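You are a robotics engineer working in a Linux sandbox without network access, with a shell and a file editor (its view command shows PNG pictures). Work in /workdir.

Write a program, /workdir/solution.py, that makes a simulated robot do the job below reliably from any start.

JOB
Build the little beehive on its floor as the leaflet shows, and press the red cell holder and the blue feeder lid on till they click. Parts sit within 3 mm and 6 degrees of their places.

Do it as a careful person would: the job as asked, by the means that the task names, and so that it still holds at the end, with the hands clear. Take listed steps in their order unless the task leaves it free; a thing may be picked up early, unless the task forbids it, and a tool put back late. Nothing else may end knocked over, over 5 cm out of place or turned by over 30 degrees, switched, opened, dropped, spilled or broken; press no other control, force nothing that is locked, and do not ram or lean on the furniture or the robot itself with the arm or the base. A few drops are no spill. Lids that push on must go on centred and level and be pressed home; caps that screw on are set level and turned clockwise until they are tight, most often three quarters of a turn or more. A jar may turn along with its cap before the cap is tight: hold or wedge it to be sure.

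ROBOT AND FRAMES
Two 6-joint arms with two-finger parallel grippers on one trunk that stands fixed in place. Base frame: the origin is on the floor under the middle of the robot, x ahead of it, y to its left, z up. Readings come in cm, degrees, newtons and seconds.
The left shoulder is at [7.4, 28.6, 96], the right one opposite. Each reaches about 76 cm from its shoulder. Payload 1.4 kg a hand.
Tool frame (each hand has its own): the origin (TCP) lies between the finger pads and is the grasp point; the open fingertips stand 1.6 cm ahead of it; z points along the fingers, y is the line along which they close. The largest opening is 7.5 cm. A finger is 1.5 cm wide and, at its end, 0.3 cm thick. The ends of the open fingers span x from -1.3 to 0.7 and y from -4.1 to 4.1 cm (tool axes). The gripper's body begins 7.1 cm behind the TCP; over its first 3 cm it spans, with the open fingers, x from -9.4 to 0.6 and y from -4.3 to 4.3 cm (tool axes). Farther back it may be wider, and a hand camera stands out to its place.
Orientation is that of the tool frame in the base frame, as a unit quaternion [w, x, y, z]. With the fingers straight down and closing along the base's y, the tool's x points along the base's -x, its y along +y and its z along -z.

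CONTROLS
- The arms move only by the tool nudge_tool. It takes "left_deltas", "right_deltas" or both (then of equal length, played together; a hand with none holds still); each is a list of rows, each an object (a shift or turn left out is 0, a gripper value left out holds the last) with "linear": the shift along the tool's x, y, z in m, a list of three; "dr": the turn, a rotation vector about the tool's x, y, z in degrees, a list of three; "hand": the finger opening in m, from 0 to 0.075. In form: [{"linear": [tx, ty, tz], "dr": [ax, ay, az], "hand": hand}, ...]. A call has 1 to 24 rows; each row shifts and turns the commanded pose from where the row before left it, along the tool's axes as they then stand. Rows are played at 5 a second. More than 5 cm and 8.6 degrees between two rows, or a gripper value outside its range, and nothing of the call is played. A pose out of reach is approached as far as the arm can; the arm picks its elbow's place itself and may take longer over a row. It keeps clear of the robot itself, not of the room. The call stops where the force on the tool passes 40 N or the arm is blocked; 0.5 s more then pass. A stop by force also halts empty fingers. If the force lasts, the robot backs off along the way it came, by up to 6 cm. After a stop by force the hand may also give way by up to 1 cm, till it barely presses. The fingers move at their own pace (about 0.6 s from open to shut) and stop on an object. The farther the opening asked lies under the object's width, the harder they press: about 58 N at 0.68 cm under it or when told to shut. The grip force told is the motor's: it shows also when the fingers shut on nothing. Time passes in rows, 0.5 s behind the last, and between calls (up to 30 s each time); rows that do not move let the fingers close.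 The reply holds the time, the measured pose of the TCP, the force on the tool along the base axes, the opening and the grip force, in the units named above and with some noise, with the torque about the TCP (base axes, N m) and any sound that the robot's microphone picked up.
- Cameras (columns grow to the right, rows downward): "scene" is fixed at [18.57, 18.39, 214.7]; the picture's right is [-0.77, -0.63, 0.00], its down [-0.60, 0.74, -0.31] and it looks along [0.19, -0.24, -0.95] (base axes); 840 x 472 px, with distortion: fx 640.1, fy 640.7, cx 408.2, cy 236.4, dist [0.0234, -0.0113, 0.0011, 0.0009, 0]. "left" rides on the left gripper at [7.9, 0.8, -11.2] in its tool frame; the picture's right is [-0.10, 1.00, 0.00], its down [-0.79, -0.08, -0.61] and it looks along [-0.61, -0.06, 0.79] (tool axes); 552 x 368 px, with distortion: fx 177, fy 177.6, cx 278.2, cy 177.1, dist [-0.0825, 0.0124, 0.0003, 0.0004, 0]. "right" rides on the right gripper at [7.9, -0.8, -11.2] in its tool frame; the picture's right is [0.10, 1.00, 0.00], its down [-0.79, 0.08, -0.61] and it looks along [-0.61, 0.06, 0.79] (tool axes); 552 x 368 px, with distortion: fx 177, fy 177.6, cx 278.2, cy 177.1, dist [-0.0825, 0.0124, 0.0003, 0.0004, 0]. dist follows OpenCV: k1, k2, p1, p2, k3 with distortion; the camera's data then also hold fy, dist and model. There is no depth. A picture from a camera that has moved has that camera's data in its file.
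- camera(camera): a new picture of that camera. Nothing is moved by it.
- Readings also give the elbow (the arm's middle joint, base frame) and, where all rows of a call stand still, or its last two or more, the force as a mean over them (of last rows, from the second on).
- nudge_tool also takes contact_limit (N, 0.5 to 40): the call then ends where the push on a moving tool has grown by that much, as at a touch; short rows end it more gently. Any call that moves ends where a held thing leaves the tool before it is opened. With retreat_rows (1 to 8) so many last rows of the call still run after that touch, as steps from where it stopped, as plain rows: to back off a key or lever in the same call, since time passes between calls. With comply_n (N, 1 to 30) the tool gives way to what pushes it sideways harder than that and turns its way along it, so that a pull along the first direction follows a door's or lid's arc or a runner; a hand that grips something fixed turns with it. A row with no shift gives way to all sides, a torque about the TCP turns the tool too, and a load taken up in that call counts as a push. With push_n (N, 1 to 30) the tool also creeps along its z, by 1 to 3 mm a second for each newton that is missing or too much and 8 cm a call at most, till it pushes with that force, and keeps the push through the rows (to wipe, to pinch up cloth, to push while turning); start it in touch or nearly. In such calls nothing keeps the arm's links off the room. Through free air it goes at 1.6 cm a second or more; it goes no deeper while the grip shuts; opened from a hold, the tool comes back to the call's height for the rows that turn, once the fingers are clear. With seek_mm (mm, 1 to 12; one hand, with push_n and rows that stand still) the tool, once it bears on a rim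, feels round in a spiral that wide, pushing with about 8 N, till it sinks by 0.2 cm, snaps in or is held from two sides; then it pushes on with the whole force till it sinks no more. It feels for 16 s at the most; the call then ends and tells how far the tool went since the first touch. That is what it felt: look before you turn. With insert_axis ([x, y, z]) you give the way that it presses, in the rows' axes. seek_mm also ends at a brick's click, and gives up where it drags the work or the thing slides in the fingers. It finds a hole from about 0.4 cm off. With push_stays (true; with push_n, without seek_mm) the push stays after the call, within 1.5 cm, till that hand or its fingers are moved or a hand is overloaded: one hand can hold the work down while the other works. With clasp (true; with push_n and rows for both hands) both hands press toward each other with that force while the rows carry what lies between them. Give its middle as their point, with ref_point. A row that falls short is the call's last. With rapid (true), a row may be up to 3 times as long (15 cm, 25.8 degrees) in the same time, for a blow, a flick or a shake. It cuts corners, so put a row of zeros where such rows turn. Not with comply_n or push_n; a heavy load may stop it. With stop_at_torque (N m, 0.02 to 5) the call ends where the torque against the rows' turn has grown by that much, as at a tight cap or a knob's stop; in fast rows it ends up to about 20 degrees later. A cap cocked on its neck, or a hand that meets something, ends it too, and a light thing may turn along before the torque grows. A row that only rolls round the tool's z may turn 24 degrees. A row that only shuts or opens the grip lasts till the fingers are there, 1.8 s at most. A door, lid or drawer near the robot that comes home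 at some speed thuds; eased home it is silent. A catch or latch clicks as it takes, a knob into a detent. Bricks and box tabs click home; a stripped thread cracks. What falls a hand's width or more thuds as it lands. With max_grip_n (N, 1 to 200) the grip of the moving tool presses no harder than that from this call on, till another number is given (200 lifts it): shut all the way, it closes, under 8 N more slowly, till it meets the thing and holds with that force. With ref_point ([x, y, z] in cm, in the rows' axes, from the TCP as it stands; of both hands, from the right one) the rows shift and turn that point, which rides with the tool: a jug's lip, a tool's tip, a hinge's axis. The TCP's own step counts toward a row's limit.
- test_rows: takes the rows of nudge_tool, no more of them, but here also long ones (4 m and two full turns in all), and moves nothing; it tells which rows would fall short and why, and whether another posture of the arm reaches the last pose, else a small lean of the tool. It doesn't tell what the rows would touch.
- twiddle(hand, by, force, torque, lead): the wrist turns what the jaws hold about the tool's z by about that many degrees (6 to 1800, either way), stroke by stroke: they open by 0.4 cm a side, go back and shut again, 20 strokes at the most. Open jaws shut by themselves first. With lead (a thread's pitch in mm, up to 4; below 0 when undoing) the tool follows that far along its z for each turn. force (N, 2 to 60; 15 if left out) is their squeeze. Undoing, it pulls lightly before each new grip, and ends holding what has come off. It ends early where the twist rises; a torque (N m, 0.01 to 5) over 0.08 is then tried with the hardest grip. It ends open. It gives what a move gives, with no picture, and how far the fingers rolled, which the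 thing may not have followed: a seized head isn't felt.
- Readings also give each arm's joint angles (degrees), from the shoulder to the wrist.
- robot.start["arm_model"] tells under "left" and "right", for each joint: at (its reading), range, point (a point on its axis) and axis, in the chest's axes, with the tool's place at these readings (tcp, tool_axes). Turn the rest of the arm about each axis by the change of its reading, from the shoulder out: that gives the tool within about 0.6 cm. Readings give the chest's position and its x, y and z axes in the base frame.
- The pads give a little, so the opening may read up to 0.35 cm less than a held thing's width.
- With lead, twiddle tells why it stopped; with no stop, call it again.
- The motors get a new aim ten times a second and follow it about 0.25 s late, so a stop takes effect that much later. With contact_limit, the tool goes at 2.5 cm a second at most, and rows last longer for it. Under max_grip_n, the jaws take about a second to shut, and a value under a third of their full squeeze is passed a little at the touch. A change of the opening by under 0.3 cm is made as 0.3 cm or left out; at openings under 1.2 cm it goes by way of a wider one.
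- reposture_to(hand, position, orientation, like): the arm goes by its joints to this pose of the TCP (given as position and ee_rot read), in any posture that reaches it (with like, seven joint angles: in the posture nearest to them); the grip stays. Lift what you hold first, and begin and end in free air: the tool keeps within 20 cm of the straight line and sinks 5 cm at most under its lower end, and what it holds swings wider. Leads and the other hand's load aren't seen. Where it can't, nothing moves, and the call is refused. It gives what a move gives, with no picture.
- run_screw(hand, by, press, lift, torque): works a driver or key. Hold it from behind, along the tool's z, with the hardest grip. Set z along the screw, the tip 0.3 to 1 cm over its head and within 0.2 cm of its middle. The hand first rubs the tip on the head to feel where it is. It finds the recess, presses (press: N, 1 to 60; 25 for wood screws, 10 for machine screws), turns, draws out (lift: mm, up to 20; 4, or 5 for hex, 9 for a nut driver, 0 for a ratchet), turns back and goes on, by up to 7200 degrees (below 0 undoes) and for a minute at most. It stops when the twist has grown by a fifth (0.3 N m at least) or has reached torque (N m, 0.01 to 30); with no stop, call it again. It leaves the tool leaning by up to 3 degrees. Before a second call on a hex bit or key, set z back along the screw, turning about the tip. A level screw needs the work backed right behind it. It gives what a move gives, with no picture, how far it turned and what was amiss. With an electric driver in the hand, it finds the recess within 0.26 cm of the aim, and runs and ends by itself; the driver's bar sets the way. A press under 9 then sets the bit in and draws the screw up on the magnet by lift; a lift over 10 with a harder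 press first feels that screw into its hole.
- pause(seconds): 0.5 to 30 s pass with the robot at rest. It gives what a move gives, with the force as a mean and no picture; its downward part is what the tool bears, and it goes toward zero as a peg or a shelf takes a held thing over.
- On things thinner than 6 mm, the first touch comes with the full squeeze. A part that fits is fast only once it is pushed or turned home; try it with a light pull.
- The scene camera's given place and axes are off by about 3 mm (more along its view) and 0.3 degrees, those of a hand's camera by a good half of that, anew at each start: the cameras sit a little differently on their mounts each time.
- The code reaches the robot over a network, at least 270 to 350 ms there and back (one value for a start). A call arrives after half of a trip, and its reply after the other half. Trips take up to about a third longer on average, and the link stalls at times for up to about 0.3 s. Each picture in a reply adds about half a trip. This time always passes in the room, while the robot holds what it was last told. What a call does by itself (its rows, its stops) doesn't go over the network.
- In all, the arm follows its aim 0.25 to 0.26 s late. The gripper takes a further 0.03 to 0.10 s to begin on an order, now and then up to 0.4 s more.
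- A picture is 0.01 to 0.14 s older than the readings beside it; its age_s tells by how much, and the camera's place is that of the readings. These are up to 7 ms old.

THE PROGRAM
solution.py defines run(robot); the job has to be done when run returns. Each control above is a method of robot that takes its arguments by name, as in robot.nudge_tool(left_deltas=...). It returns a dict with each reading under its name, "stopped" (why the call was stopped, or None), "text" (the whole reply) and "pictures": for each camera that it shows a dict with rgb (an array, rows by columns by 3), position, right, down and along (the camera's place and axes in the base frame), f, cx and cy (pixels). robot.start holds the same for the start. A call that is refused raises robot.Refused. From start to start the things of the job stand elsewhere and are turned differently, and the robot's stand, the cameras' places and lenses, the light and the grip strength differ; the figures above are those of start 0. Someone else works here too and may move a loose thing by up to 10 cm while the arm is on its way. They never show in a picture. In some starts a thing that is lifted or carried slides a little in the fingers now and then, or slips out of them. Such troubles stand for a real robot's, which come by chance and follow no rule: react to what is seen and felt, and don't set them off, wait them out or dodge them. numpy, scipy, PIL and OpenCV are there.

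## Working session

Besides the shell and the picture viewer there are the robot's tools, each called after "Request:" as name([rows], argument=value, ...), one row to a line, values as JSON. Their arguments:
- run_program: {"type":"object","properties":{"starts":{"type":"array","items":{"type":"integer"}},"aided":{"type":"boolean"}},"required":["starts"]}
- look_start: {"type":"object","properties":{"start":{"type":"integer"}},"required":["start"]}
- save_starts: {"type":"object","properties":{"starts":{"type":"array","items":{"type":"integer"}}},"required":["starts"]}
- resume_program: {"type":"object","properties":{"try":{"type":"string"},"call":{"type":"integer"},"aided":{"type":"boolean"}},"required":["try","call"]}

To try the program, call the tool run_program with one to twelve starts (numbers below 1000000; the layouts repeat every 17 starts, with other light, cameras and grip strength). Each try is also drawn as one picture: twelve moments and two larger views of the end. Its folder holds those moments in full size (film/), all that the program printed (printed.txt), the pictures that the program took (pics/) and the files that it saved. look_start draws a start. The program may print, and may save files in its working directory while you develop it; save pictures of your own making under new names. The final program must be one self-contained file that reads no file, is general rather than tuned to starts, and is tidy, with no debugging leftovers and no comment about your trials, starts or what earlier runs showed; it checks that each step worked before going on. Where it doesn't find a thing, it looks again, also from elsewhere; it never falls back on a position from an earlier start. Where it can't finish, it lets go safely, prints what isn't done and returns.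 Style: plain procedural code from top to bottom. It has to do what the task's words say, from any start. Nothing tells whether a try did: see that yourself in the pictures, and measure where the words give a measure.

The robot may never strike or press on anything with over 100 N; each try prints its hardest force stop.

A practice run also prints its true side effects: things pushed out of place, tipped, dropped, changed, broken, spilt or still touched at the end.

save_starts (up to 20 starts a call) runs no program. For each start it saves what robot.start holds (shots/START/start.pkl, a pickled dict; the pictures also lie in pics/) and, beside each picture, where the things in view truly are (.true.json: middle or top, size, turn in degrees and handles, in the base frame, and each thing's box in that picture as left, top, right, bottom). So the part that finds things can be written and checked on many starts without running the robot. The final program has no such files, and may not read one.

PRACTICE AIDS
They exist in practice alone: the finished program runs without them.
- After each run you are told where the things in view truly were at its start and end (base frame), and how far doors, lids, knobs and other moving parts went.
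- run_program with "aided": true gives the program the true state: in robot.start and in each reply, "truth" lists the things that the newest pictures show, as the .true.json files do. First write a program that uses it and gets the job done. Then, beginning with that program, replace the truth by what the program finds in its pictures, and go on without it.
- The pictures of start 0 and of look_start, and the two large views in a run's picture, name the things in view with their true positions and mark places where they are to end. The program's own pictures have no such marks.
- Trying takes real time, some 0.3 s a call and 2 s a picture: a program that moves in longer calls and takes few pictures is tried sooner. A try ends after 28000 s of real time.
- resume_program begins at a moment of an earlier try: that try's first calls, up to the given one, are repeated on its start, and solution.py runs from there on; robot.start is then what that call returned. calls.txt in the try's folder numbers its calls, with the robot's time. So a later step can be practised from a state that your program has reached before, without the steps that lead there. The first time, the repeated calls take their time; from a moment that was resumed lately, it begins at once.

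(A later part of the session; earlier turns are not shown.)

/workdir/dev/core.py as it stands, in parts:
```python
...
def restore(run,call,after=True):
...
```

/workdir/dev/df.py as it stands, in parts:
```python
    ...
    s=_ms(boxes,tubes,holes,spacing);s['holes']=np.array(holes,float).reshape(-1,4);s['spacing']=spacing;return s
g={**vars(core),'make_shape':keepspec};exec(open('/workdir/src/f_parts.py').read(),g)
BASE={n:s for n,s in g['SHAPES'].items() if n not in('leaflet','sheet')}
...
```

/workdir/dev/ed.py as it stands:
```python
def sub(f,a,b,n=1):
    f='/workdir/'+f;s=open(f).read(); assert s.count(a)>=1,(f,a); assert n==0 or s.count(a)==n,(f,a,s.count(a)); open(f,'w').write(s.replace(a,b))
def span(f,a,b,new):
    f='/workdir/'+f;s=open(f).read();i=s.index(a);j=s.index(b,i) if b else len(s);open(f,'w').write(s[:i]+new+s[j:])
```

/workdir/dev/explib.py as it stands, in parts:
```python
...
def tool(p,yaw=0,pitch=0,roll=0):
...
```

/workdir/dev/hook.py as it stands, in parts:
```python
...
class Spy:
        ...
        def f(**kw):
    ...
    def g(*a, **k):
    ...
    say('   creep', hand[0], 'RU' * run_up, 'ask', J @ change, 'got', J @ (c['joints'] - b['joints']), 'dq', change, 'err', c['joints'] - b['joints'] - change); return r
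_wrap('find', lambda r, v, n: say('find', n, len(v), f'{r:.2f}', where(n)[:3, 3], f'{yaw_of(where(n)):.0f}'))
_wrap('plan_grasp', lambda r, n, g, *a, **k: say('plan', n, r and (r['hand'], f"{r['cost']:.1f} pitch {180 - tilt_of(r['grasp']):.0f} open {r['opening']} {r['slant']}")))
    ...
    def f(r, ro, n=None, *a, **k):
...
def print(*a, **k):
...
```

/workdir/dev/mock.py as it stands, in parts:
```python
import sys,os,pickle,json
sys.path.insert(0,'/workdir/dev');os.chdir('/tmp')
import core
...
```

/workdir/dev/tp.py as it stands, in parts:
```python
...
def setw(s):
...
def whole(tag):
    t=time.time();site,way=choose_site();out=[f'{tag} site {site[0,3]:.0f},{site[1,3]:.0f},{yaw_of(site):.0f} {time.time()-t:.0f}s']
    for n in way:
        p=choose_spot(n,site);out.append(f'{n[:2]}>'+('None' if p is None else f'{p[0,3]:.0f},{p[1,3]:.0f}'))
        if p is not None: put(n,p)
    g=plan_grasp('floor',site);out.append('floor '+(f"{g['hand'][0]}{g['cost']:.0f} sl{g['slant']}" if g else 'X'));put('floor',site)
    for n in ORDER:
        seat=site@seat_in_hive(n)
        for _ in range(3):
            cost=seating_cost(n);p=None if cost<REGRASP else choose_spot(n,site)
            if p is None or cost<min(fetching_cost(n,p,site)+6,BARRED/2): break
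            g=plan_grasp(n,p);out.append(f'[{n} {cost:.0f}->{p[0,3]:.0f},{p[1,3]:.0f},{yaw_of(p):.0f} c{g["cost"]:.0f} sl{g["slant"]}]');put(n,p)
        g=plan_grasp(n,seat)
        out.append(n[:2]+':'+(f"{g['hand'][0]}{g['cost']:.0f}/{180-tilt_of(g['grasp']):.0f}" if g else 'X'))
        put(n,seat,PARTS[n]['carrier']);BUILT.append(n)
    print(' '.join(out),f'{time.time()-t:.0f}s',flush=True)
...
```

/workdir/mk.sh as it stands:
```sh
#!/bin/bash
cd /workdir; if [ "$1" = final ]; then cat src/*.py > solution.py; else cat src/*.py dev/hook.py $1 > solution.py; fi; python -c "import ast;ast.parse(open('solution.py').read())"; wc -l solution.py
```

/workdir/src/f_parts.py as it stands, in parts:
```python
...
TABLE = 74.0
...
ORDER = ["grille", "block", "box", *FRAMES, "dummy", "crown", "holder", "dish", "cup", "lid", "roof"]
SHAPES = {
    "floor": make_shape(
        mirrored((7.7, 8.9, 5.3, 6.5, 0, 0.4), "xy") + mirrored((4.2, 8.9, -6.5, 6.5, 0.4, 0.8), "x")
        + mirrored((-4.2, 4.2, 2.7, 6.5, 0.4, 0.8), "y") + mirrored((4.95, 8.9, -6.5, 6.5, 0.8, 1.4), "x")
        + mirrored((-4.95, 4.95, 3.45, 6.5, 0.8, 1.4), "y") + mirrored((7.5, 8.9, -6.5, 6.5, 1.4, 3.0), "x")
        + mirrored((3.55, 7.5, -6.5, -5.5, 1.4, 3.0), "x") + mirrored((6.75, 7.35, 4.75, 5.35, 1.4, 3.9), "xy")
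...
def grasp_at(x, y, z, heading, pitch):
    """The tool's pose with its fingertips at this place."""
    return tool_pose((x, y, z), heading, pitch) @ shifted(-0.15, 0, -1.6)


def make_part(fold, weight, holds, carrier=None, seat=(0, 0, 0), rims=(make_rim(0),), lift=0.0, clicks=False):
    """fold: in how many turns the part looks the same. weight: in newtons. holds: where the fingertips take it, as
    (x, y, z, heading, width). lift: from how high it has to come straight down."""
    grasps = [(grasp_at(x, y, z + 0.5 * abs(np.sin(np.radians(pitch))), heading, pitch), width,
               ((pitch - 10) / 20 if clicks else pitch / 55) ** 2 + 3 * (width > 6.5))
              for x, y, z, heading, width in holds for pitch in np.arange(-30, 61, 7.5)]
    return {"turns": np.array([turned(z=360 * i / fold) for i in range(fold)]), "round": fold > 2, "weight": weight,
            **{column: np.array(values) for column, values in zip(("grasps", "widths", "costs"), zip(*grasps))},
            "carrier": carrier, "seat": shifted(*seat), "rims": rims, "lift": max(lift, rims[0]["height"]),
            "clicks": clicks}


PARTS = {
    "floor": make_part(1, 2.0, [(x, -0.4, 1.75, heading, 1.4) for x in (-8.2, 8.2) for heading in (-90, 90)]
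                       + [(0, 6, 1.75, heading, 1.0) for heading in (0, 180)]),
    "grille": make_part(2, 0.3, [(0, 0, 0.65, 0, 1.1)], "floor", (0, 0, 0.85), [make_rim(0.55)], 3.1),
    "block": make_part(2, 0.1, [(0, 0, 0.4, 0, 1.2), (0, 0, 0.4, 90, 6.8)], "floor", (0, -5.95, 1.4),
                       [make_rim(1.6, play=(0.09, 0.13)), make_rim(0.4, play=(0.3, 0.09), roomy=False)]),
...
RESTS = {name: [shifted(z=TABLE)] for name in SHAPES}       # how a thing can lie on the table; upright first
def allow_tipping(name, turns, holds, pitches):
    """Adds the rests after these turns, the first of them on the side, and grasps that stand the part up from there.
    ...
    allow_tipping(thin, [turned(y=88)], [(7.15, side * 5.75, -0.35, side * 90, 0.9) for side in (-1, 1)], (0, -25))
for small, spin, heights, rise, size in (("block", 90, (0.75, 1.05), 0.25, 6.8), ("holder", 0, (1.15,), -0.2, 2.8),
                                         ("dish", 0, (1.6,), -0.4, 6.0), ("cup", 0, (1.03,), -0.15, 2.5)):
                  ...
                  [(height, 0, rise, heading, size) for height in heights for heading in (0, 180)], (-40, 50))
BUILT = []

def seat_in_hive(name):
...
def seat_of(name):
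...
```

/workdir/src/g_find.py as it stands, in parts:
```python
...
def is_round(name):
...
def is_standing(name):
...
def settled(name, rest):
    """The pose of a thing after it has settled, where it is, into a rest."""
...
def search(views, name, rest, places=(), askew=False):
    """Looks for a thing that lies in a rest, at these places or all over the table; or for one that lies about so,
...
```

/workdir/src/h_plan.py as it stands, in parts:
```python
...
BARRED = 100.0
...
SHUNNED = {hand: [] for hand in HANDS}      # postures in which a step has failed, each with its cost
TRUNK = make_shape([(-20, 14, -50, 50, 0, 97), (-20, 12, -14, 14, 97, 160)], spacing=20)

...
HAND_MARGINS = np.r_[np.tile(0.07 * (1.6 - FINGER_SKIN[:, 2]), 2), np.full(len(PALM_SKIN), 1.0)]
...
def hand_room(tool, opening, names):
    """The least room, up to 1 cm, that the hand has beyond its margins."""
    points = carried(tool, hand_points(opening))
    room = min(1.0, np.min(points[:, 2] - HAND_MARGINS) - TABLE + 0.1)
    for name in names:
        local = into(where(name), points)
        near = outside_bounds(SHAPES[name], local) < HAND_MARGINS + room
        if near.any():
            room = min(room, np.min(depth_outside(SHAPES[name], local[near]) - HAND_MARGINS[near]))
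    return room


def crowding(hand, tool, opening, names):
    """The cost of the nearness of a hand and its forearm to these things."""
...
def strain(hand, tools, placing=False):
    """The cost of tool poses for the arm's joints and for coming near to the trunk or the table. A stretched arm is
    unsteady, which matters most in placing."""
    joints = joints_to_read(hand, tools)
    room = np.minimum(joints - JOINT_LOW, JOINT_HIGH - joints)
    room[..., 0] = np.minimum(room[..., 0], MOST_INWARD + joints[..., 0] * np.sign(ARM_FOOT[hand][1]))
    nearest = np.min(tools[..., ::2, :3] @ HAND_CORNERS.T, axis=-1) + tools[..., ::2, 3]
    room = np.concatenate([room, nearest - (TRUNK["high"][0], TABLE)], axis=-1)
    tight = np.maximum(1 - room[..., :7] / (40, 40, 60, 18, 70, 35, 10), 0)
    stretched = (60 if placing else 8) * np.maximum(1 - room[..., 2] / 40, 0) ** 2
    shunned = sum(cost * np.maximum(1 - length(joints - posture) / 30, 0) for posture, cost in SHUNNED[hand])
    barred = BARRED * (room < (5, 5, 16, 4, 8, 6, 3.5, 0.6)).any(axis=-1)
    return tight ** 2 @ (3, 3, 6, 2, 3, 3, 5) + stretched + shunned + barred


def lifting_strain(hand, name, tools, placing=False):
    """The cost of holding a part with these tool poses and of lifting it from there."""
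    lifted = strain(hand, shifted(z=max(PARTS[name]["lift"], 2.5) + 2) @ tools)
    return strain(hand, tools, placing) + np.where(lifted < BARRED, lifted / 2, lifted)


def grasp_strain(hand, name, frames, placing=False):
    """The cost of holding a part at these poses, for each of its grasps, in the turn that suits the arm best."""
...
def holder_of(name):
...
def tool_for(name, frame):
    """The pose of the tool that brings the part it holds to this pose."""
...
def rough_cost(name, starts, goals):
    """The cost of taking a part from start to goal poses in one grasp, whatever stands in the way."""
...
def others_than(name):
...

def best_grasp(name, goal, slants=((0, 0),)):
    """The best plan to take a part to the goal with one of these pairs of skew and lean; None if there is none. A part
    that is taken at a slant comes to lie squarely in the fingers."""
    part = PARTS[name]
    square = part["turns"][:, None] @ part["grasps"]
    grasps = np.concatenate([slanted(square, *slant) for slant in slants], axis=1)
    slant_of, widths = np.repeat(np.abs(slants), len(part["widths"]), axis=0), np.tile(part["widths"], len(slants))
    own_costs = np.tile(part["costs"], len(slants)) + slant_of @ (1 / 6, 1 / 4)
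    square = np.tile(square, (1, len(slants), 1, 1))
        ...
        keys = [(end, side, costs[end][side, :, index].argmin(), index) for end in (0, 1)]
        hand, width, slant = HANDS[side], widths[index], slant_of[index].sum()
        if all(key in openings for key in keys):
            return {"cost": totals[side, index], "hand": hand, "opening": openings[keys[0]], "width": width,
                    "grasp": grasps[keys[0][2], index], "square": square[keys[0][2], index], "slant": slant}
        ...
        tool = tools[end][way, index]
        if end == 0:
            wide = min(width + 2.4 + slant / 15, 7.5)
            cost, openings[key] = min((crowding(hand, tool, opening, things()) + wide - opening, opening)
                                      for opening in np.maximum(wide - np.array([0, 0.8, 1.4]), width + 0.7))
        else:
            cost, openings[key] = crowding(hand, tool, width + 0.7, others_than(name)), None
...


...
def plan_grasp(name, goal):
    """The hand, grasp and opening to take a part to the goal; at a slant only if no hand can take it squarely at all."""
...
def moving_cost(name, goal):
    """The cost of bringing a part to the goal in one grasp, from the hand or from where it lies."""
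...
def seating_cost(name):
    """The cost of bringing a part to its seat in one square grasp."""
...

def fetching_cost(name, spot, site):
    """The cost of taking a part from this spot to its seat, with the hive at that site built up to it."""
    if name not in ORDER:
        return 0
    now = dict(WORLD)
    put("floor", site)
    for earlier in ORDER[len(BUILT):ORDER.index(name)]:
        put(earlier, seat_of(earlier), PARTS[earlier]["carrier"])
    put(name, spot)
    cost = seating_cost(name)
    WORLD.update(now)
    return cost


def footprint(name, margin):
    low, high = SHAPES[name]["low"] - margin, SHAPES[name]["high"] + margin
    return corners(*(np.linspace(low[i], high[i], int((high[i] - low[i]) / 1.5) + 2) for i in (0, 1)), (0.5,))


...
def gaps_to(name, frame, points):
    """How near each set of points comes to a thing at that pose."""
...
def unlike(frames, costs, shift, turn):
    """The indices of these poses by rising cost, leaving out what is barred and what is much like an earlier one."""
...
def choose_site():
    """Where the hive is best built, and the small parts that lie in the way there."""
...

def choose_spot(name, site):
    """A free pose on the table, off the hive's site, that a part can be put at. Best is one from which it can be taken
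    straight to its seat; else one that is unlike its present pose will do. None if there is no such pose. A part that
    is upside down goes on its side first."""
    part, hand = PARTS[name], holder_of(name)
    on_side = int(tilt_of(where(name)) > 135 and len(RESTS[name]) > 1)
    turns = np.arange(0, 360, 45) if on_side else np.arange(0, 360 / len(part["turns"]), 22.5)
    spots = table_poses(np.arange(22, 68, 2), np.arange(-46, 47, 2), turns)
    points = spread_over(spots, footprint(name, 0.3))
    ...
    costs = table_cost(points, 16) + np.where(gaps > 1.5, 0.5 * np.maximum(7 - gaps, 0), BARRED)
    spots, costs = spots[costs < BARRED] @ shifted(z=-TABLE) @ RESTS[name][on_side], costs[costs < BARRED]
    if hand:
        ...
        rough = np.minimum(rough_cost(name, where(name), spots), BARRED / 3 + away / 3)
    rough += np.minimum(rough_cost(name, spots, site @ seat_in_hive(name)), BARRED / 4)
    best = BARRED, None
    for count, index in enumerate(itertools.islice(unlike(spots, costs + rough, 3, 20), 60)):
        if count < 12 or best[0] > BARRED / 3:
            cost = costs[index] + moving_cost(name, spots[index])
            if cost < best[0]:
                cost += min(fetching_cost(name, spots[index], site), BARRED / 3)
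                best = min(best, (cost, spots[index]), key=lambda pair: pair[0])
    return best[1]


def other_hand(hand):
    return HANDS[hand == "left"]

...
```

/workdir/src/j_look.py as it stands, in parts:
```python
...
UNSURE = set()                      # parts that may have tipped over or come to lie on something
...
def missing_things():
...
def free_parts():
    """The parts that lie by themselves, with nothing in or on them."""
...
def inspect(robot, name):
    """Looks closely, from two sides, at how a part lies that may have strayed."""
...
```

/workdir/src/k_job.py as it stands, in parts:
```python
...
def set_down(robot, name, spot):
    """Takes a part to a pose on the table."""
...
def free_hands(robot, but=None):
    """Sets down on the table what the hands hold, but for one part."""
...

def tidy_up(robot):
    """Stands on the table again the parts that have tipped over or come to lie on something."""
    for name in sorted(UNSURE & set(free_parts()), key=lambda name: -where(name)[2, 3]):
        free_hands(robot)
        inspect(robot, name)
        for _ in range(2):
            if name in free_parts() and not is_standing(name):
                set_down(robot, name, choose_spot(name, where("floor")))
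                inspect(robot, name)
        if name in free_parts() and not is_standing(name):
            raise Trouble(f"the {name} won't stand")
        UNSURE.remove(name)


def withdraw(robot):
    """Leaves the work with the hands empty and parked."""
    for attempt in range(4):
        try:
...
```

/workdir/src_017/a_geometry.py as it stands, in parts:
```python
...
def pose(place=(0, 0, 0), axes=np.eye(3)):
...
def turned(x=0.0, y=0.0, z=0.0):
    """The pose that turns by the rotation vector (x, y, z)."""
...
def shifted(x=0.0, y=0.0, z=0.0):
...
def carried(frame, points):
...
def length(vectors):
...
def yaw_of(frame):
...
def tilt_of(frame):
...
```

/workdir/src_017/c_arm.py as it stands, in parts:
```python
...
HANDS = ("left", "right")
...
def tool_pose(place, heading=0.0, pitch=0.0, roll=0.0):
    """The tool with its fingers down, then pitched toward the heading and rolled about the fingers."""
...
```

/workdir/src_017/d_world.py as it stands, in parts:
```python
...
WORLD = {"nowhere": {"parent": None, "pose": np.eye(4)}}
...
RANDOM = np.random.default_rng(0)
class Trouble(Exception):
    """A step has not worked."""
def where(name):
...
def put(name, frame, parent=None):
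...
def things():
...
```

```bash
cd /workdir && cat > /tmp/p2.py <<'EOF'
import sys; sys.path.insert(0,'/workdir/dev')
from ed import *
sub('src/f_parts.py','''    """The tool's pose with its fingertips at this place."""
    return tool_pose((x, y, z), heading, pitch) @ shifted(-0.15, 0, -1.6)
''','''    """The tool's pose with its fingertips down to this place."""
    return tool_pose((x, y, z + 0.5 * abs(np.sin(np.radians(pitch)))), heading, pitch) @ shifted(-0.15, 0, -1.6)
''')
sub('src/f_parts.py','''    grasps = [(grasp_at(x, y, z + 0.5 * abs(np.sin(np.radians(pitch))), heading, pitch), width,
               ((pitch - 10) / 20 if clicks else pitch / 55) ** 2 + 3 * (width > 6.5))
              for x, y, z, heading, width in holds for pitch in np.arange(-30, 61, 7.5)]
''','''    grasps = [(grasp_at(*hold, pitch), width, ((pitch - 10) / 20 if clicks else pitch / 55) ** 2 + 3 * (width > 6.5))
              for *hold, width in holds for pitch in np.arange(-30, 61, 7.5)]
''')
span('src/f_parts.py','for small, spin,','BUILT = []','''for small, spin, heights, depth, size in (("block", 90, (0.7, 1.0), 0.15, 6.8), ("holder", 0, (1.2,), 0.6, 2.8),
                                          ("dish", 0, (1.6,), 0.8, 6.0), ("cup", 0, (0.98,), 0.55, 2.5)):
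    allow_tipping(small, [turned(y=90) @ turned(z=spin), turned(y=180)],
                  [(height, 0, -depth, heading, size) for height in heights for heading in (0, 180)], (-40, 0, 50))
''')
sub('src/h_plan.py','np.min(points[:, 2] - HAND_MARGINS) - TABLE + 0.1)','np.min(points[:, 2] - np.minimum(HAND_MARGINS, 0.75)) - TABLE + 0.1)')
sub('src/h_plan.py','3.5, 0.6))','3.5, 0.5))')
sub('src/h_plan.py','''def choose_spot(name, site):''','''def choose_spot(name, site, on_side=False):''')
sub('src/h_plan.py','''None if there is no such pose. A part that
    is upside down goes on its side first."""''','''None if there is no such pose. A tipped part
    that can't be stood up at once goes on its side first."""''')
sub('src/h_plan.py','''    on_side = int(tilt_of(where(name)) > 135 and len(RESTS[name]) > 1)
''','')
sub('src/h_plan.py','''                best = min(best, (cost, spots[index]), key=lambda pair: pair[0])
    return best[1]
''','''                best = min(best, (cost, spots[index]), key=lambda pair: pair[0])
    if best[1] is None and not on_side and tilt_of(where(name)) > 45 and len(RESTS[name]) > 1:
        return choose_spot(name, site, True)
    return best[1]
''')
span('src/k_job.py','def tidy_up(','def withdraw(','''def tidy_up(robot):
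    """Stands on the table again the parts that have tipped over or come to lie on something, from the top down."""
    for name in sorted(free_parts(), key=lambda name: -where(name)[2, 3]):
        for moves in itertools.count():
            if name in UNSURE or not is_standing(name):
                free_hands(robot)
                inspect(robot, name)
            if name not in free_parts() or is_standing(name):
                break
            if moves == 3:
                raise Trouble(f"the {name} won't stand")
            UNSURE.add(name)
            set_down(robot, name, choose_spot(name, where("floor")))
        UNSURE.discard(name)


''')
EOF
python /tmp/p2.py; cat > /tmp/t1.py <<'EOF'
import sys; sys.path.insert(0,'/workdir/dev')
from tp import *
for s in map(int,sys.argv[1:]):
    T=setw(s);site,_=choose_site()
    for n in ('frame 1','holder','cup','block','dish'):
        keep=dict(WORLD);out=[]
        for k,rest in list(enumerate(RESTS[n]))[1:]:
          for i in range(5 if k==1 else 2):
            while True:
                put(n,shifted(RANDOM.uniform(28,60),RANDOM.uniform(-35,35))@turned(z=RANDOM.uniform(0,360))@rest)
                if min(gaps_to(o,where(o),carried(where(n),SHAPES[n]['points'])) for o in others_than(n))>1.5: break
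            o=f'{k}:'
            for step in range(3):
                p=choose_spot(n,where('floor'));g=p is not None and plan_grasp(n,p)
                o+=(f"{g['hand'][0]}{g['cost']:.0f}" if g else 'X')
                if not g: break
                put(n,p)
                if is_standing(n): break
            out.append(o)
        print(s,n,*out,flush=True);WORLD.update(keep)
EOF
export OMP_NUM_THREADS=1 OPENBLAS_NUM_THREADS=1; (timeout 550 python /tmp/t1.py 0 3 > /tmp/a.txt 2>&1 & timeout 550 python /tmp/t1.py 7 12 > /tmp/b.txt 2>&1; wait); cat /tmp/a.txt /tmp/b.txt
```

```text
0 frame 1 1:l15 1:l16 1:l17 1:l17 1:l18
0 holder 1:r27r18r14 1:r16 1:r20r14 1:l15l14 1:l14 2:l16l14 2:l16l14
0 cup 1:r12r3r2 1:r13r3r2 1:l12l15 1:r4r2r2 1:r15r3r2 2:l23l2l15 2:X
0 block 1:r12r12r41 1:r14r18 1:l13l12l21 1:l16 1:l14l12l21 2:X 2:X
0 dish 1:l11l5 1:l8 1:r4 1:l11l3 1:r6 2:l13l5 2:l12l5
3 frame 1 1:X 1:X 1:X 1:X 1:X
3 holder 1:l14l11l13 1:X 1:X 1:X 1:l17l11l13 2:l19l13l11 2:X
7 frame 1 1:l13 1:l14 1:l13 1:l21 1:X
7 holder 1:l11l13 1:l13 1:l14 1:X 1:l19 2:r16r12 2:r16r12
7 cup 1:l2l15 1:r12r4r15 1:l12l3l15 1:r12r4r15 1:l14 2:r16r20 2:r16r20
7 block 1:l12r16 1:l17 1:l15 1:l13l17 1:r13r10r17 2:r18r10r17 2:l16l18l18
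7 dish 1:l13l5 1:l5l4l5 1:r7 1:l12l7 1:r8 2:l13l5 2:l12r13
12 frame 1 1:X 1:l20 1:l24 1:l17 1:l16
12 holder 1:l17 1:r23r13 1:r15r13 1:l10l13 1:r18 2:l18l15 2:l16l15
12 cup 1:l19 1:l16 1:r12r12r12 1:l16 1:r13r15 2:l14l16l3 2:r15r13r15
12 block 1:l8l15 1:l14l12l9 1:l14l17 1:l9l15 1:l12l12l9 2:X 2:X
12 dish 1:l3 1:r3r8 1:l15 1:l5 1:r5 2:l14l3 2:l13l3
```

```bash
cd /workdir && cat > /tmp/p3.py <<'EOF'
import sys; sys.path.insert(0,'/workdir/dev')
from ed import *
sub('src/h_plan.py','''    return strain(hand, tools, placing) + np.where(lifted < BARRED, lifted / 2, lifted)
''','''    rolled = is_round(name) & (np.abs(tools[..., 2, 1]) > 0.3)
    return strain(hand, tools, placing) + np.where(lifted < BARRED, lifted / 2, lifted) + BARRED * rolled
''')
sub('src/h_plan.py','''    rough += np.minimum(rough_cost(name, spots, site @ seat_in_hive(name)), BARRED / 4)
    best = BARRED, None
    for count, index in enumerate(itertools.islice(unlike(spots, costs + rough, 3, 20), 60)):
        if count < 12 or best[0] > BARRED / 3:
            cost = costs[index] + moving_cost(name, spots[index])
            if cost < best[0]:
                cost += min(fetching_cost(name, spots[index], site), BARRED / 3)
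''','''    onward = np.minimum(rough_cost(name, spots, site if on_side else site @ seat_in_hive(name)), BARRED / 4)
    best = BARRED, None
    for count, index in enumerate(itertools.islice(unlike(spots, costs + rough + onward, 3, 20), 200)):
        if count < 12 or count < 60 and best[0] > BARRED / 3 or best[1] is None:
            cost = costs[index] + moving_cost(name, spots[index])
            if cost < best[0]:
                cost += onward[index] if on_side else min(fetching_cost(name, spots[index], site), BARRED / 3)
''')
EOF
python /tmp/p3.py; export OMP_NUM_THREADS=1 OPENBLAS_NUM_THREADS=1; (timeout 400 python /tmp/t1.py 0 3 > /tmp/a.txt 2>&1 & timeout 400 python /tmp/t1.py 7 12 > /tmp/b.txt 2>&1; wait); cat /tmp/a.txt /tmp/b.txt
```

```text
0 frame 1 1:l15 1:l16 1:l17 1:l17 1:l18
0 holder 1:r27l23r12 1:r16 1:r20r12r12 1:l15l12 1:l14 2:l16r12r12 2:l18r12r12
0 cup 1:r14r4r4 1:r14r5r4 1:l12r4r4 1:r6r4r4 1:r15r14r4 2:l22r12r12 2:r32r27r17
0 block 1:r12r12r12 1:r14r18 1:l18l15 1:l16 1:l20l15 2:X 2:X
7 frame 1 1:l13 1:l14 1:l13 1:l21 1:X
7 holder 1:l11l11l13 1:l13 1:l14 1:X 1:l19 2:r17r12r17 2:r16r12
7 cup 1:l2l15 1:r13r13r5 1:l12l15 1:r13r13r5 1:l14 2:r16r13r15 2:r16r13r15
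7 block 1:l13r13r10 1:l17 1:l15 1:l13r13r10 1:r15r16r17 2:r18r13r17 2:l18l17l11
7 dish 1:l13r13 1:l12r13 1:r7 1:l11l2 1:r8 2:l13r13 2:l12r13
12 frame 1 1:X 1:l20 1:l24 1:l17 1:l16
```

```bash
cd /workdir && cat > /tmp/t2.py <<'EOF'
import sys; sys.path.insert(0,'/workdir/dev')
from tp import *
T=setw(0);n='cup'
put(n,shifted(40,25)@turned(z=130)@RESTS[n][1])
t=time.time();p=choose_spot(n,where('floor'),True);print(p,time.time()-t);put(n,p)
site=where('floor');print(site[:3,3])
for h in HANDS:
    a=grasp_strain(h,n,p);b=grasp_strain(h,n,site,True);print(h,a,b,sep='\n')
part=PARTS[n]
for i in range(len(part['widths'])):
    tools=p@part['turns']@part['grasps'][i];c=lifting_strain('left',n,tools);k=c.argmin()
    print(i,round(180-tilt_of(part['grasps'][i])),c[k].round(1),round(hand_room(tools[k],4.9,[]),2),round(hand_room(tools[k],4.9,[n]),2),round(crowding('left',tools[k],4.9,things()),1),'up',round(hand_room(site@part['grasps'][i],3.2,[]),2))
t=time.time();print(choose_spot(n,site),time.time()-t)
EOF
export OMP_NUM_THREADS=1 OPENBLAS_NUM_THREADS=1; timeout 200 python /tmp/t2.py
```

```text
[[-0.    1.   -0.   34.  ]
 [-0.   -0.   -1.   28.  ]
 [-1.    0.    0.   75.22]
 [ 0.    0.    0.    1.  ]] 5.571829795837402
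[ 59.4 -14.1  74. ]
left
[206.25 219.39 228.83 233.14 220.22 211.61 204.92 201.91 100.98 100.78 100.8    0.96   1.19   7.2    7.   110.21   7.36   7.07 214.46]
[261.33 356.28 432.37 545.36 701.64 901.28 778.23 594.   458.11 361.76 295.82 106.46 101.82  26.6  207.21 544.67 812.41 257.67 240.34]
right
[102.13 101.98 202.32 202.21 201.63 201.98 202.97 203.35 204.4  206.3  223.34 223.79 224.72 229.76 290.46 881.78 953.32 378.4    9.24]
[  3.18   3.72   7.29 125.27 230.75 328.12 284.11   1.23   0.31   0.46   0.67 100.91 101.19   7.   210.25 271.13 423.63 257.7    9.75]
0 30 206.0 -4.05 -4.05 100.0 up 0.8
1 22 219.2 -4.68 -4.68 100.0 up 0.8
2 15 228.8 -6.48 -6.48 100.0 up 0.8
3 7 233.1 -11.16 -11.16 100.0 up 0.8
4 0 220.2 -9.77 -9.77 100.0 up 0.8
5 8 211.6 -8.68 -8.68 100.0 up 0.8
6 15 204.8 -7.45 -7.45 100.0 up 0.8
7 22 201.7 -6.11 -6.11 100.0 up 0.8
8 30 100.7 -3.7 -3.7 100.0 up 0.8
9 38 100.3 -3.16 -3.16 100.0 up 0.8
10 45 100.1 -1.6 -1.6 100.0 up 0.8
11 52 0.0 -0.03 -0.03 100.0 up -0.46
12 60 0.0 0.39 0.39 0.6 up -2.42
13 50 0.2 0.33 0.33 100.0 up 0.09
14 90 0.0 0.1 0.1 2.5 up -9.72
15 140 103.2 -0.39 -0.39 100.0 up -17.77
16 130 0.4 0.33 0.33 0.7 up -18.7
17 90 0.1 0.1 0.1 2.5 up -9.22
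18 40 207.5 -0.39 -0.39 100.0 up 0.32
[[ 0.    0.71  0.71 30.  ]
 [-0.    0.71 -0.71 14.  ]
 [-1.    0.    0.   75.22]
 [ 0.    0.    0.    1.  ]] 7.898743629455566
```

```bash
cd /workdir && cat > /tmp/p4.py <<'EOF'
import sys; sys.path.insert(0,'/workdir/dev')
from ed import *
span('src/h_plan.py','def fetching_cost(','def footprint(','''def fetching_cost(name, spot, site):
    """The cost of taking a part from this spot to its seat, with the hive at that site built up to it. If it lies on
    its side there, the cost of standing it up."""
    now, cost = dict(WORLD), 0
    put(name, spot)
    if not is_standing(name):
        cost = moving_cost(name, settled(name, RESTS[name][0]))
    elif name in ORDER:
        put("floor", site)
        for earlier in ORDER[len(BUILT):ORDER.index(name)]:
            put(earlier, seat_of(earlier), PARTS[earlier]["carrier"])
        cost = seating_cost(name)
    WORLD.update(now)
    return cost


''')
span('src/h_plan.py','    spots, costs = spots[costs < BARRED] @','def other_hand(','''    rest = shifted(z=-TABLE) @ RESTS[name][on_side]
    goals = spots[costs < BARRED] @ turned(z=yaw_of(rest)) if on_side else site @ seat_in_hive(name)
    spots, costs = spots[costs < BARRED] @ rest, costs[costs < BARRED]
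    if hand:
        rough = lifting_strain(hand, name, tool_for(name, spots[:, None] @ part["turns"]), True).min(axis=1)
    else:
        away = length((spots - where(name))[:, :2, 3])
        alike = np.abs(spots - where(name))[:, :2, :2].max(axis=(1, 2)) * (on_side or not part["round"]) + away / 12
        costs += 20 * (alike < 0.5)
        rough = np.minimum(rough_cost(name, where(name), spots), BARRED / 3 + away / 3)
    rough += np.minimum(rough_cost(name, spots, goals), BARRED / 4)
    best = BARRED, None
    for count, index in enumerate(itertools.islice(unlike(spots, costs + rough, 3, 20), 90)):
        if count < 12 or best[0] > BARRED / 3 * (1 + on_side / 2):
            cost = costs[index] + moving_cost(name, spots[index])
            if cost < best[0]:
                cost += min(fetching_cost(name, spots[index], site), BARRED / 3 * (1 + on_side / 2))
                best = min(best, (cost, spots[index]), key=lambda pair: pair[0])
    if best[1] is None and not on_side and tilt_of(where(name)) > 45 and len(RESTS[name]) > 1:
        return choose_spot(name, site, True)
    return best[1]


''')
EOF
python /tmp/p4.py; export OMP_NUM_THREADS=1 OPENBLAS_NUM_THREADS=1; (timeout 300 python /tmp/t1.py 0 3 > /tmp/a.txt 2>&1 & timeout 300 python /tmp/t1.py 7 12 > /tmp/b.txt 2>&1; wait); cat /tmp/a.txt /tmp/b.txt
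```

```text
0 frame 1 1:l15 1:l16 1:l17 1:l17 1:l18
0 holder 1:r38r21l15 1:r16 1:r21r12 1:l15l12 1:l14 2:l16l12 2:l16l14
0 cup 1:r12l14 1:r15l15 1:l12l15 1:r13r17 1:r15l14 2:l23l15 2:X
0 block 1:l21l17 1:r22l20 1:l13l16 1:l16 1:l14l16 2:X 2:X
0 dish 1:l11l3 1:l8 1:r4 1:l11l3 1:r6 2:l13l3 2:l13l3
7 frame 1 1:l13 1:l14 1:l13 1:l21 1:X
7 holder 1:l12l13 1:l13 1:l14 1:X 1:l19 2:r16r12 2:r16r12
7 cup 1:l2l15 1:r14r15 1:l12l15 1:r12r20 1:l14 2:r17r15 2:r19r15
7 block 1:l13l17 1:l17 1:l15 1:l13l17 1:r14r20 2:l18l19 2:l17l19
7 dish 1:l15l2 1:l12l2 1:r7 1:l11l2 1:r8 2:l16l6 2:l14l6
12 frame 1 1:X 1:l20 1:l24 1:l17 1:l16
```

```bash
cd /workdir && cat > /tmp/p5.py <<'EOF'
import sys; sys.path.insert(0,'/workdir/dev')
from ed import *
sub('src/h_plan.py','''            wide = min(width + 2.4 + slant / 15, 7.5)
            cost, openings[key] = min((crowding(hand, tool, opening, things()) + wide - opening, opening)
                                      for opening in np.maximum(wide - np.array([0, 0.8, 1.4]), width + 0.7))
''','''            cost, openings[key] = best_opening(hand, tool, width, slant)
''')
sub('src/h_plan.py','''def best_grasp(name''','''def best_opening(hand, tool, width, slant):
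    """The cost of a hand's nearness to things as it stands round a part, and the opening for that."""
    key = hash((hand, tool.tobytes(), width, *(where(name).tobytes() for name in things())))
    if key not in OPENINGS:
        wide = min(width + 2.4 + slant / 15, 7.5)
        OPENINGS[key] = min((crowding(hand, tool, opening, things()) + wide - opening, opening)
                            for opening in np.maximum(wide - np.array([0, 0.8, 1.4]), width + 0.7))
    return OPENINGS[key]


def best_grasp(name''')
sub('src/h_plan.py','''TRUNK = make_shape''','''OPENINGS = {}                               # what best_opening has worked out
TRUNK = make_shape''')
sub('src/h_plan.py','''    part, hand = PARTS[name], holder_of(name)
    turns =''','''    part, hand = PARTS[name], holder_of(name)
    if not (hand or plan_grasp(name, where(name))):
        return None
    turns =''')
EOF
python /tmp/p5.py; export OMP_NUM_THREADS=1 OPENBLAS_NUM_THREADS=1; sed -i 's/out.append(o)/out.append(o+f"({time.time()-t:.0f}s)")/; s/            o=f.{k}:./            o=f"{k}:";t=time.time()/' /tmp/t1.py; (timeout 240 python /tmp/t1.py 3 > /tmp/a.txt 2>&1 & timeout 240 python /tmp/t1.py 12 > /tmp/b.txt 2>&1; wait); cat /tmp/a.txt /tmp/b.txt
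```

```text
3 frame 1 1:X(0s) 1:X(0s) 1:X(0s) 1:X(0s) 1:X(0s)
3 holder 1:l13l15(9s) 1:X(0s) 1:X(0s) 1:X(0s) 1:X(0s) 2:l16l17(10s) 2:r36l18(9s)
3 cup 1:X(0s) 1:X(0s) 1:X(0s) 1:X(0s) 1:X(0s) 2:l14l19(10s) 2:l14l19(10s)
3 block 1:r16l15l18(6s) 1:X(0s) 1:l15l18(3s) 1:X(0s) 1:l14l18(3s) 2:X(0s) 2:l17l22(3s)
3 dish 1:r4(1s) 1:X(0s) 1:l13l3(3s) 1:l16r16r13(10s) 1:l5(1s) 2:X(0s) 2:r17l15l11(9s)
12 frame 1 1:l16(1s) 1:X(0s) 1:r43(1s) 1:l15(1s) 1:l16(1s)
12 holder 1:r14(1s) 1:r12r13(7s) 1:r16r13(7s) 1:r14(1s) 1:r17r14(7s) 2:l15l15(7s) 2:l16l15(8s)
12 cup 1:l7l15(7s) 1:l2l15(7s) 1:l14l13(7s) 1:l14l13(7s) 1:l13l13(7s) 2:l15l15(8s) 2:l15l15(8s)
12 block 1:l9l15(4s) 1:l19l16(3s) 1:r24(1s) 1:X(0s) 1:l23(2s) 2:X(0s) 2:r21r15r15(8s)
12 dish 1:r7(1s) 1:l1(1s) 1:l11l2(5s) 1:r4(1s) 1:l12(1s) 2:l12l1(5s) 2:l13l1(5s)
```

```bash
cd /workdir && ./mk.sh dev/e12.py && cat > /tmp/t3.py <<'EOF'
import sys; sys.path.insert(0,'/workdir/dev')
from core import *
V,e=restore('017_start35',90);print(e[1],[v['camera'] for v in V],missing_things())
for n in ('holder',):
    for rest in RESTS[n]:
        for ak in (False,True):
            t=time.time();s,f=search(V,n,rest,askew=ak);print(n,f'{tilt_of(rest):.0f}',ak,f'{s:.2f}',f[:3,3],f'{tilt_of(f):.0f} {time.time()-t:.1f}s')
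print([(t['centre'],t['tilt'],t['yaw']) for t in e[7] if 'holder' in t['name']])
EOF
export OMP_NUM_THREADS=1 OPENBLAS_NUM_THREADS=1; timeout 200 python /tmp/t3.py
```

```text
2324 solution.py
92 ['scene camera', 'left camera', 'right camera'] ['holder']
holder 0 False 0.59 [40.9   4.08 74.  ] 0 0.9s
holder 0 True 0.57 [40.92  4.01 74.  ] 0 0.5s
holder 90 False 0.71 [41.95  3.43 75.36] 90 2.3s
holder 90 True 0.65 [41.95  3.45 75.36] 90 2.5s
holder 180 False 0.35 [41.39  3.56 75.95] 180 0.6s
holder 180 True 0.54 [40.77  4.1  76.62] 178 0.5s
[([41.2, 3.2, 75.4], 94, -133.0)]
```

Request:
run_program(starts=[4,1,9], aided=true)

```text
start 4: the program ran to its end; ended at 9 s after 7 calls; force stops 0; side effects: none; picture: runs/018_start4/film.png
truly, at the start (base frame, cm): hive floor middle [59.6, -13.2, 75.9], turned -85.0 degrees; floor grille middle [32.5, -5.5, 74.8], turned -90.0 degrees; entrance block middle [29.3, -20.3, 74.8], turned -127.0 degrees; brood box middle [56.1, -34.6, 78.9], turned 32.0 degrees; comb frame middle [36.7, -28.5, 79.0], turned -93.0 degrees; comb frame middle [36.5, -31.9, 79.0], turned -93.0 degrees; comb frame middle [36.1, -38.7, 79.0], turned -93.0 degrees; comb frame middle [35.9, -42.1, 79.0], turned -93.0 degrees; dummy board middle [36.3, -35.3, 79.0], turned -93.0 degrees; crown board middle [35.5, 11.5, 75.2], turned -80.0 degrees; feeder dish middle [40.0, -17.5, 75.5], turned -107.0 degrees; feeder cup middle [46.6, 4.2, 74.9], turned 171.0 degrees; hive roof middle [57.8, 16.3, 77.9], turned -174.0 degrees; queen cell holder middle [42.4, -5.5, 75.0], turned 86.0 degrees; feeder lid middle [37.9, 31.6, 74.9], turned -70.0 degrees; bowl hood middle [34.0, 51.5, 77.4], turned -90.0 degrees
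truly, at the end (base frame, cm): hive floor middle [59.6, -13.2, 75.9], turned -85.0 degrees; floor grille middle [32.5, -5.5, 74.8], turned -90.0 degrees; entrance block middle [29.3, -20.3, 74.8], turned -127.0 degrees; brood box middle [56.1, -34.6, 78.9], turned 32.0 degrees; comb frame middle [36.7, -28.5, 79.0], turned -93.0 degrees; comb frame middle [36.5, -31.9, 79.0], turned -93.0 degrees; comb frame middle [36.1, -38.7, 79.0], turned -93.0 degrees; comb frame middle [35.9, -42.1, 79.0], turned -93.0 degrees; dummy board middle [36.3, -35.3, 79.0], turned -93.0 degrees; crown board middle [35.5, 11.5, 75.2], turned -80.0 degrees; feeder dish middle [40.0, -17.5, 75.5], turned -107.0 degrees; feeder cup middle [46.6, 4.2, 74.9], turned 171.0 degrees; hive roof middle [57.8, 16.3, 77.9], turned -174.0 degrees; queen cell holder middle [42.4, -5.5, 75.0], turned 86.0 degrees; feeder lid middle [37.9, 31.6, 74.9], turned -70.0 degrees; frame stand middle [36.3, -35.3, 78.1], turned -93.0 degrees
(robot)
                      ~~~~~~^^^^^^^
  File "solution.py", line 2323, in survey
    try: _sv12(robot)
         ~~~~~^^^^^^^
  File "solution.py", line 2205, in g
    r = f(*a, **k); after(r, *a, **k); return r
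  File "solution.py", line 2205, in g
    r = f(*a, **k); after(r, *a, **k); return r
  File "solution.py", line 1793, in survey
    find(views, name, strayed)
    ~~~~^^^^^^^^^^^^^^^^^^^^^^
  File "solution.py", line 2205, in g
    r = f(*a, **k); after(r, *a, **k); return r
                    ~~~~~^^^^^^^^^^^^
TypeError: <lambda>() takes 3 positional arguments but 4 were given

built 0 cpu 6

start 1: the program ran to its end; ended at 9 s after 7 calls; force stops 0; side effects: none; picture: runs/018_start1/film.png
truly, at the start (base frame, cm): hive floor middle [62.2, -10.4, 75.9], turned 12.0 degrees; floor grille middle [37.6, -0.6, 74.8], turned -87.0 degrees; entrance block middle [31.5, 8.1, 74.8], turned 83.0 degrees; brood box middle [62.2, -31.7, 78.9], turned -79.0 degrees; comb frame middle [40.1, -19.6, 79.0], turned -88.0 degrees; comb frame middle [40.2, -23.0, 79.0], turned -88.0 degrees; comb frame middle [40.4, -29.8, 79.0], turned -88.0 degrees; comb frame middle [40.5, -33.2, 79.0], turned -88.0 degrees; dummy board middle [40.3, -26.4, 79.0], turned -88.0 degrees; crown board middle [41.0, 17.0, 75.2], turned -90.0 degrees; feeder dish middle [35.4, -10.8, 75.5], turned -98.0 degrees; feeder cup middle [50.0, -26.2, 74.9], turned 16.0 degrees; hive roof middle [60.0, 19.7, 77.9], turned -72.0 degrees; queen cell holder middle [46.2, 2.9, 75.0], turned -39.0 degrees; feeder lid middle [42.7, 31.5, 74.9], turned 154.0 degrees; frame stand middle [40.3, -26.4, 78.1], turned -88.0 degrees
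truly, at the end (base frame, cm): hive floor middle [62.2, -10.4, 75.9], turned 12.0 degrees; floor grille middle [37.6, -0.6, 74.8], turned -87.0 degrees; entrance block middle [31.5, 8.1, 74.8], turned 83.0 degrees; brood box middle [62.2, -31.7, 78.9], turned -79.0 degrees; comb frame middle [40.1, -19.6, 79.0], turned -88.0 degrees; comb frame middle [40.2, -23.0, 79.0], turned -88.0 degrees; comb frame middle [40.4, -29.8, 79.0], turned -88.0 degrees; comb frame middle [40.5, -33.2, 79.0], turned -88.0 degrees; dummy board middle [40.3, -26.4, 79.0], turned -88.0 degrees; crown board middle [41.0, 17.0, 75.2], turned -90.0 degrees; feeder dish middle [35.4, -10.8, 75.5], turned -98.0 degrees; feeder cup middle [50.0, -26.2, 74.9], turned 16.0 degrees; hive roof middle [60.0, 19.7, 77.9], turned -72.0 degrees; queen cell holder middle [46.2, 2.9, 75.0], turned -39.0 degrees; feeder lid middle [42.7, 31.5, 74.9], turned 154.0 degrees; frame stand middle [40.3, -26.4, 78.1], turned -88.0 degrees
(robot)
                      ~~~~~~^^^^^^^
  File "solution.py", line 2323, in survey
    try: _sv12(robot)
         ~~~~~^^^^^^^
  File "solution.py", line 2205, in g
    r = f(*a, **k); after(r, *a, **k); return r
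  File "solution.py", line 2205, in g
    r = f(*a, **k); after(r, *a, **k); return r
  File "solution.py", line 1793, in survey
    find(views, name, strayed)
    ~~~~^^^^^^^^^^^^^^^^^^^^^^
  File "solution.py", line 2205, in g
    r = f(*a, **k); after(r, *a, **k); return r
                    ~~~~~^^^^^^^^^^^^
TypeError: <lambda>() takes 3 positional arguments but 4 were given

built 0 cpu 6

start 9: the program ran to its end; ended at 11 s after 7 calls; force stops 0; side effects: none; picture: runs/018_start9/film.png
truly, at the start (base frame, cm): hive floor middle [48.3, -5.9, 75.9], turned -80.0 degrees; floor grille middle [33.7, -0.9, 74.8], turned -87.0 degrees; entrance block middle [64.3, -10.5, 74.8], turned -94.0 degrees; brood box middle [56.3, -27.5, 78.9], turned 2.0 degrees; comb frame middle [38.4, -23.1, 79.0], turned -88.0 degrees; comb frame middle [38.5, -26.5, 79.0], turned -88.0 degrees; comb frame middle [38.7, -33.3, 79.0], turned -88.0 degrees; comb frame middle [38.8, -36.7, 79.0], turned -88.0 degrees; dummy board middle [38.6, -29.9, 79.0], turned -88.0 degrees; crown board middle [36.0, 15.3, 75.2], turned 6.0 degrees; feeder dish middle [29.9, -14.6, 75.5], turned -111.0 degrees; feeder cup middle [49.0, -38.3, 74.9], turned 155.0 degrees; hive roof middle [54.9, 20.6, 77.9], turned -89.0 degrees; queen cell holder middle [28.3, -31.2, 75.0], turned -65.0 degrees; feeder lid middle [37.6, 36.8, 74.9], turned 120.0 degrees; frame stand middle [38.6, -29.9, 78.1], turned -88.0 degrees
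truly, at the end (base frame, cm): hive floor middle [48.3, -5.9, 75.9], turned -80.0 degrees; floor grille middle [33.7, -0.9, 74.8], turned -87.0 degrees; entrance block middle [64.3, -10.5, 74.8], turned -94.0 degrees; brood box middle [56.3, -27.5, 78.9], turned 2.0 degrees; comb frame middle [38.4, -23.1, 79.0], turned -88.0 degrees; comb frame middle [38.5, -26.5, 79.0], turned -88.0 degrees; comb frame middle [38.7, -33.3, 79.0], turned -88.0 degrees; comb frame middle [38.8, -36.7, 79.0], turned -88.0 degrees; dummy board middle [38.6, -29.9, 79.0], turned -88.0 degrees; crown board middle [36.0, 15.3, 75.2], turned 6.0 degrees; feeder dish middle [29.9, -14.6, 75.5], turned -111.0 degrees; feeder cup middle [49.0, -38.3, 74.9], turned 155.0 degrees; hive roof middle [54.9, 20.6, 77.9], turned -89.0 degrees; queen cell holder middle [28.3, -31.2, 75.0], turned -65.0 degrees; feeder lid middle [37.6, 36.8, 74.9], turned 120.0 degrees; frame stand middle [38.6, -29.9, 78.1], turned -88.0 degrees
(robot)
                      ~~~~~~^^^^^^^
  File "solution.py", line 2323, in survey
    try: _sv12(robot)
         ~~~~~^^^^^^^
  File "solution.py", line 2205, in g
    r = f(*a, **k); after(r, *a, **k); return r
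  File "solution.py", line 2205, in g
    r = f(*a, **k); after(r, *a, **k); return r
  File "solution.py", line 1793, in survey
    find(views, name, strayed)
    ~~~~^^^^^^^^^^^^^^^^^^^^^^
  File "solution.py", line 2205, in g
    r = f(*a, **k); after(r, *a, **k); return r
                    ~~~~~^^^^^^^^^^^^
TypeError: <lambda>() takes 3 positional arguments but 4 were given

built 0 cpu 7
```

```bash
cd /workdir && sed -i "s/_wrap('find', lambda r, v, n: say('find', n, len(v), f'{r:.2f}', where(n)\[:3, 3\], f'{yaw_of(where(n)):.0f}'))/_wrap('find', lambda r, v, n, *a: say('find', n, len(v), f'{r:.2f}', WORLD[n]['parent'], where(n)[:3, 3], f'{yaw_of(where(n)):.0f} tilt {tilt_of(where(n)):.0f}'))/" dev/hook.py && grep -n "_wrap('find" dev/hook.py && ./mk.sh dev/e12.py && rm -rf runs/018*; grep -n "^_wrap" dev/hook.py | cut -c1-90
```

```text
59:_wrap('find', lambda r, v, n, *a: say('find', n, len(v), f'{r:.2f}', WORLD[n]['parent'], where(n)[:3, 3], f'{yaw_of(where(n)):.0f} tilt {tilt_of(where(n)):.0f}'))
2324 solution.py
59:_wrap('find', lambda r, v, n, *a: say('find', n, len(v), f'{r:.2f}', WORLD[n]['parent']
60:_wrap('plan_grasp', lambda r, n, g, *a, **k: say('plan', n, r and (r['hand'], f"{r['cos
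61:_wrap('choose_site', lambda r: say('site', r[0][:3, 3], yaw_of(r[0]), r[1]))
62:_wrap('travel', lambda r, ro, h, g, *a, **k: say('travel', h, np.round(g), 'err', ARMS[
63:_wrap('set_grip', lambda r, ro, h, o, *a, **k: say('grip', h, o, ARMS[h]['opening'], DE
64:_wrap('bear_down', lambda r, ro, h, f: say('bear', f, r[h + '_contact_force'], where(h)
65:_wrap('poise', lambda r, ro, n, rim, o: say(f'poised {n} miss {miss_at_rim(n, rim, o):.
66:_wrap('survey', lambda r, *a, **k: LOG.append(('ground', DEV['call'], copy.deepcopy(GRO
67:_wrap('stay_put', lambda r, ro, h, re: say('RESYNC', h))
```

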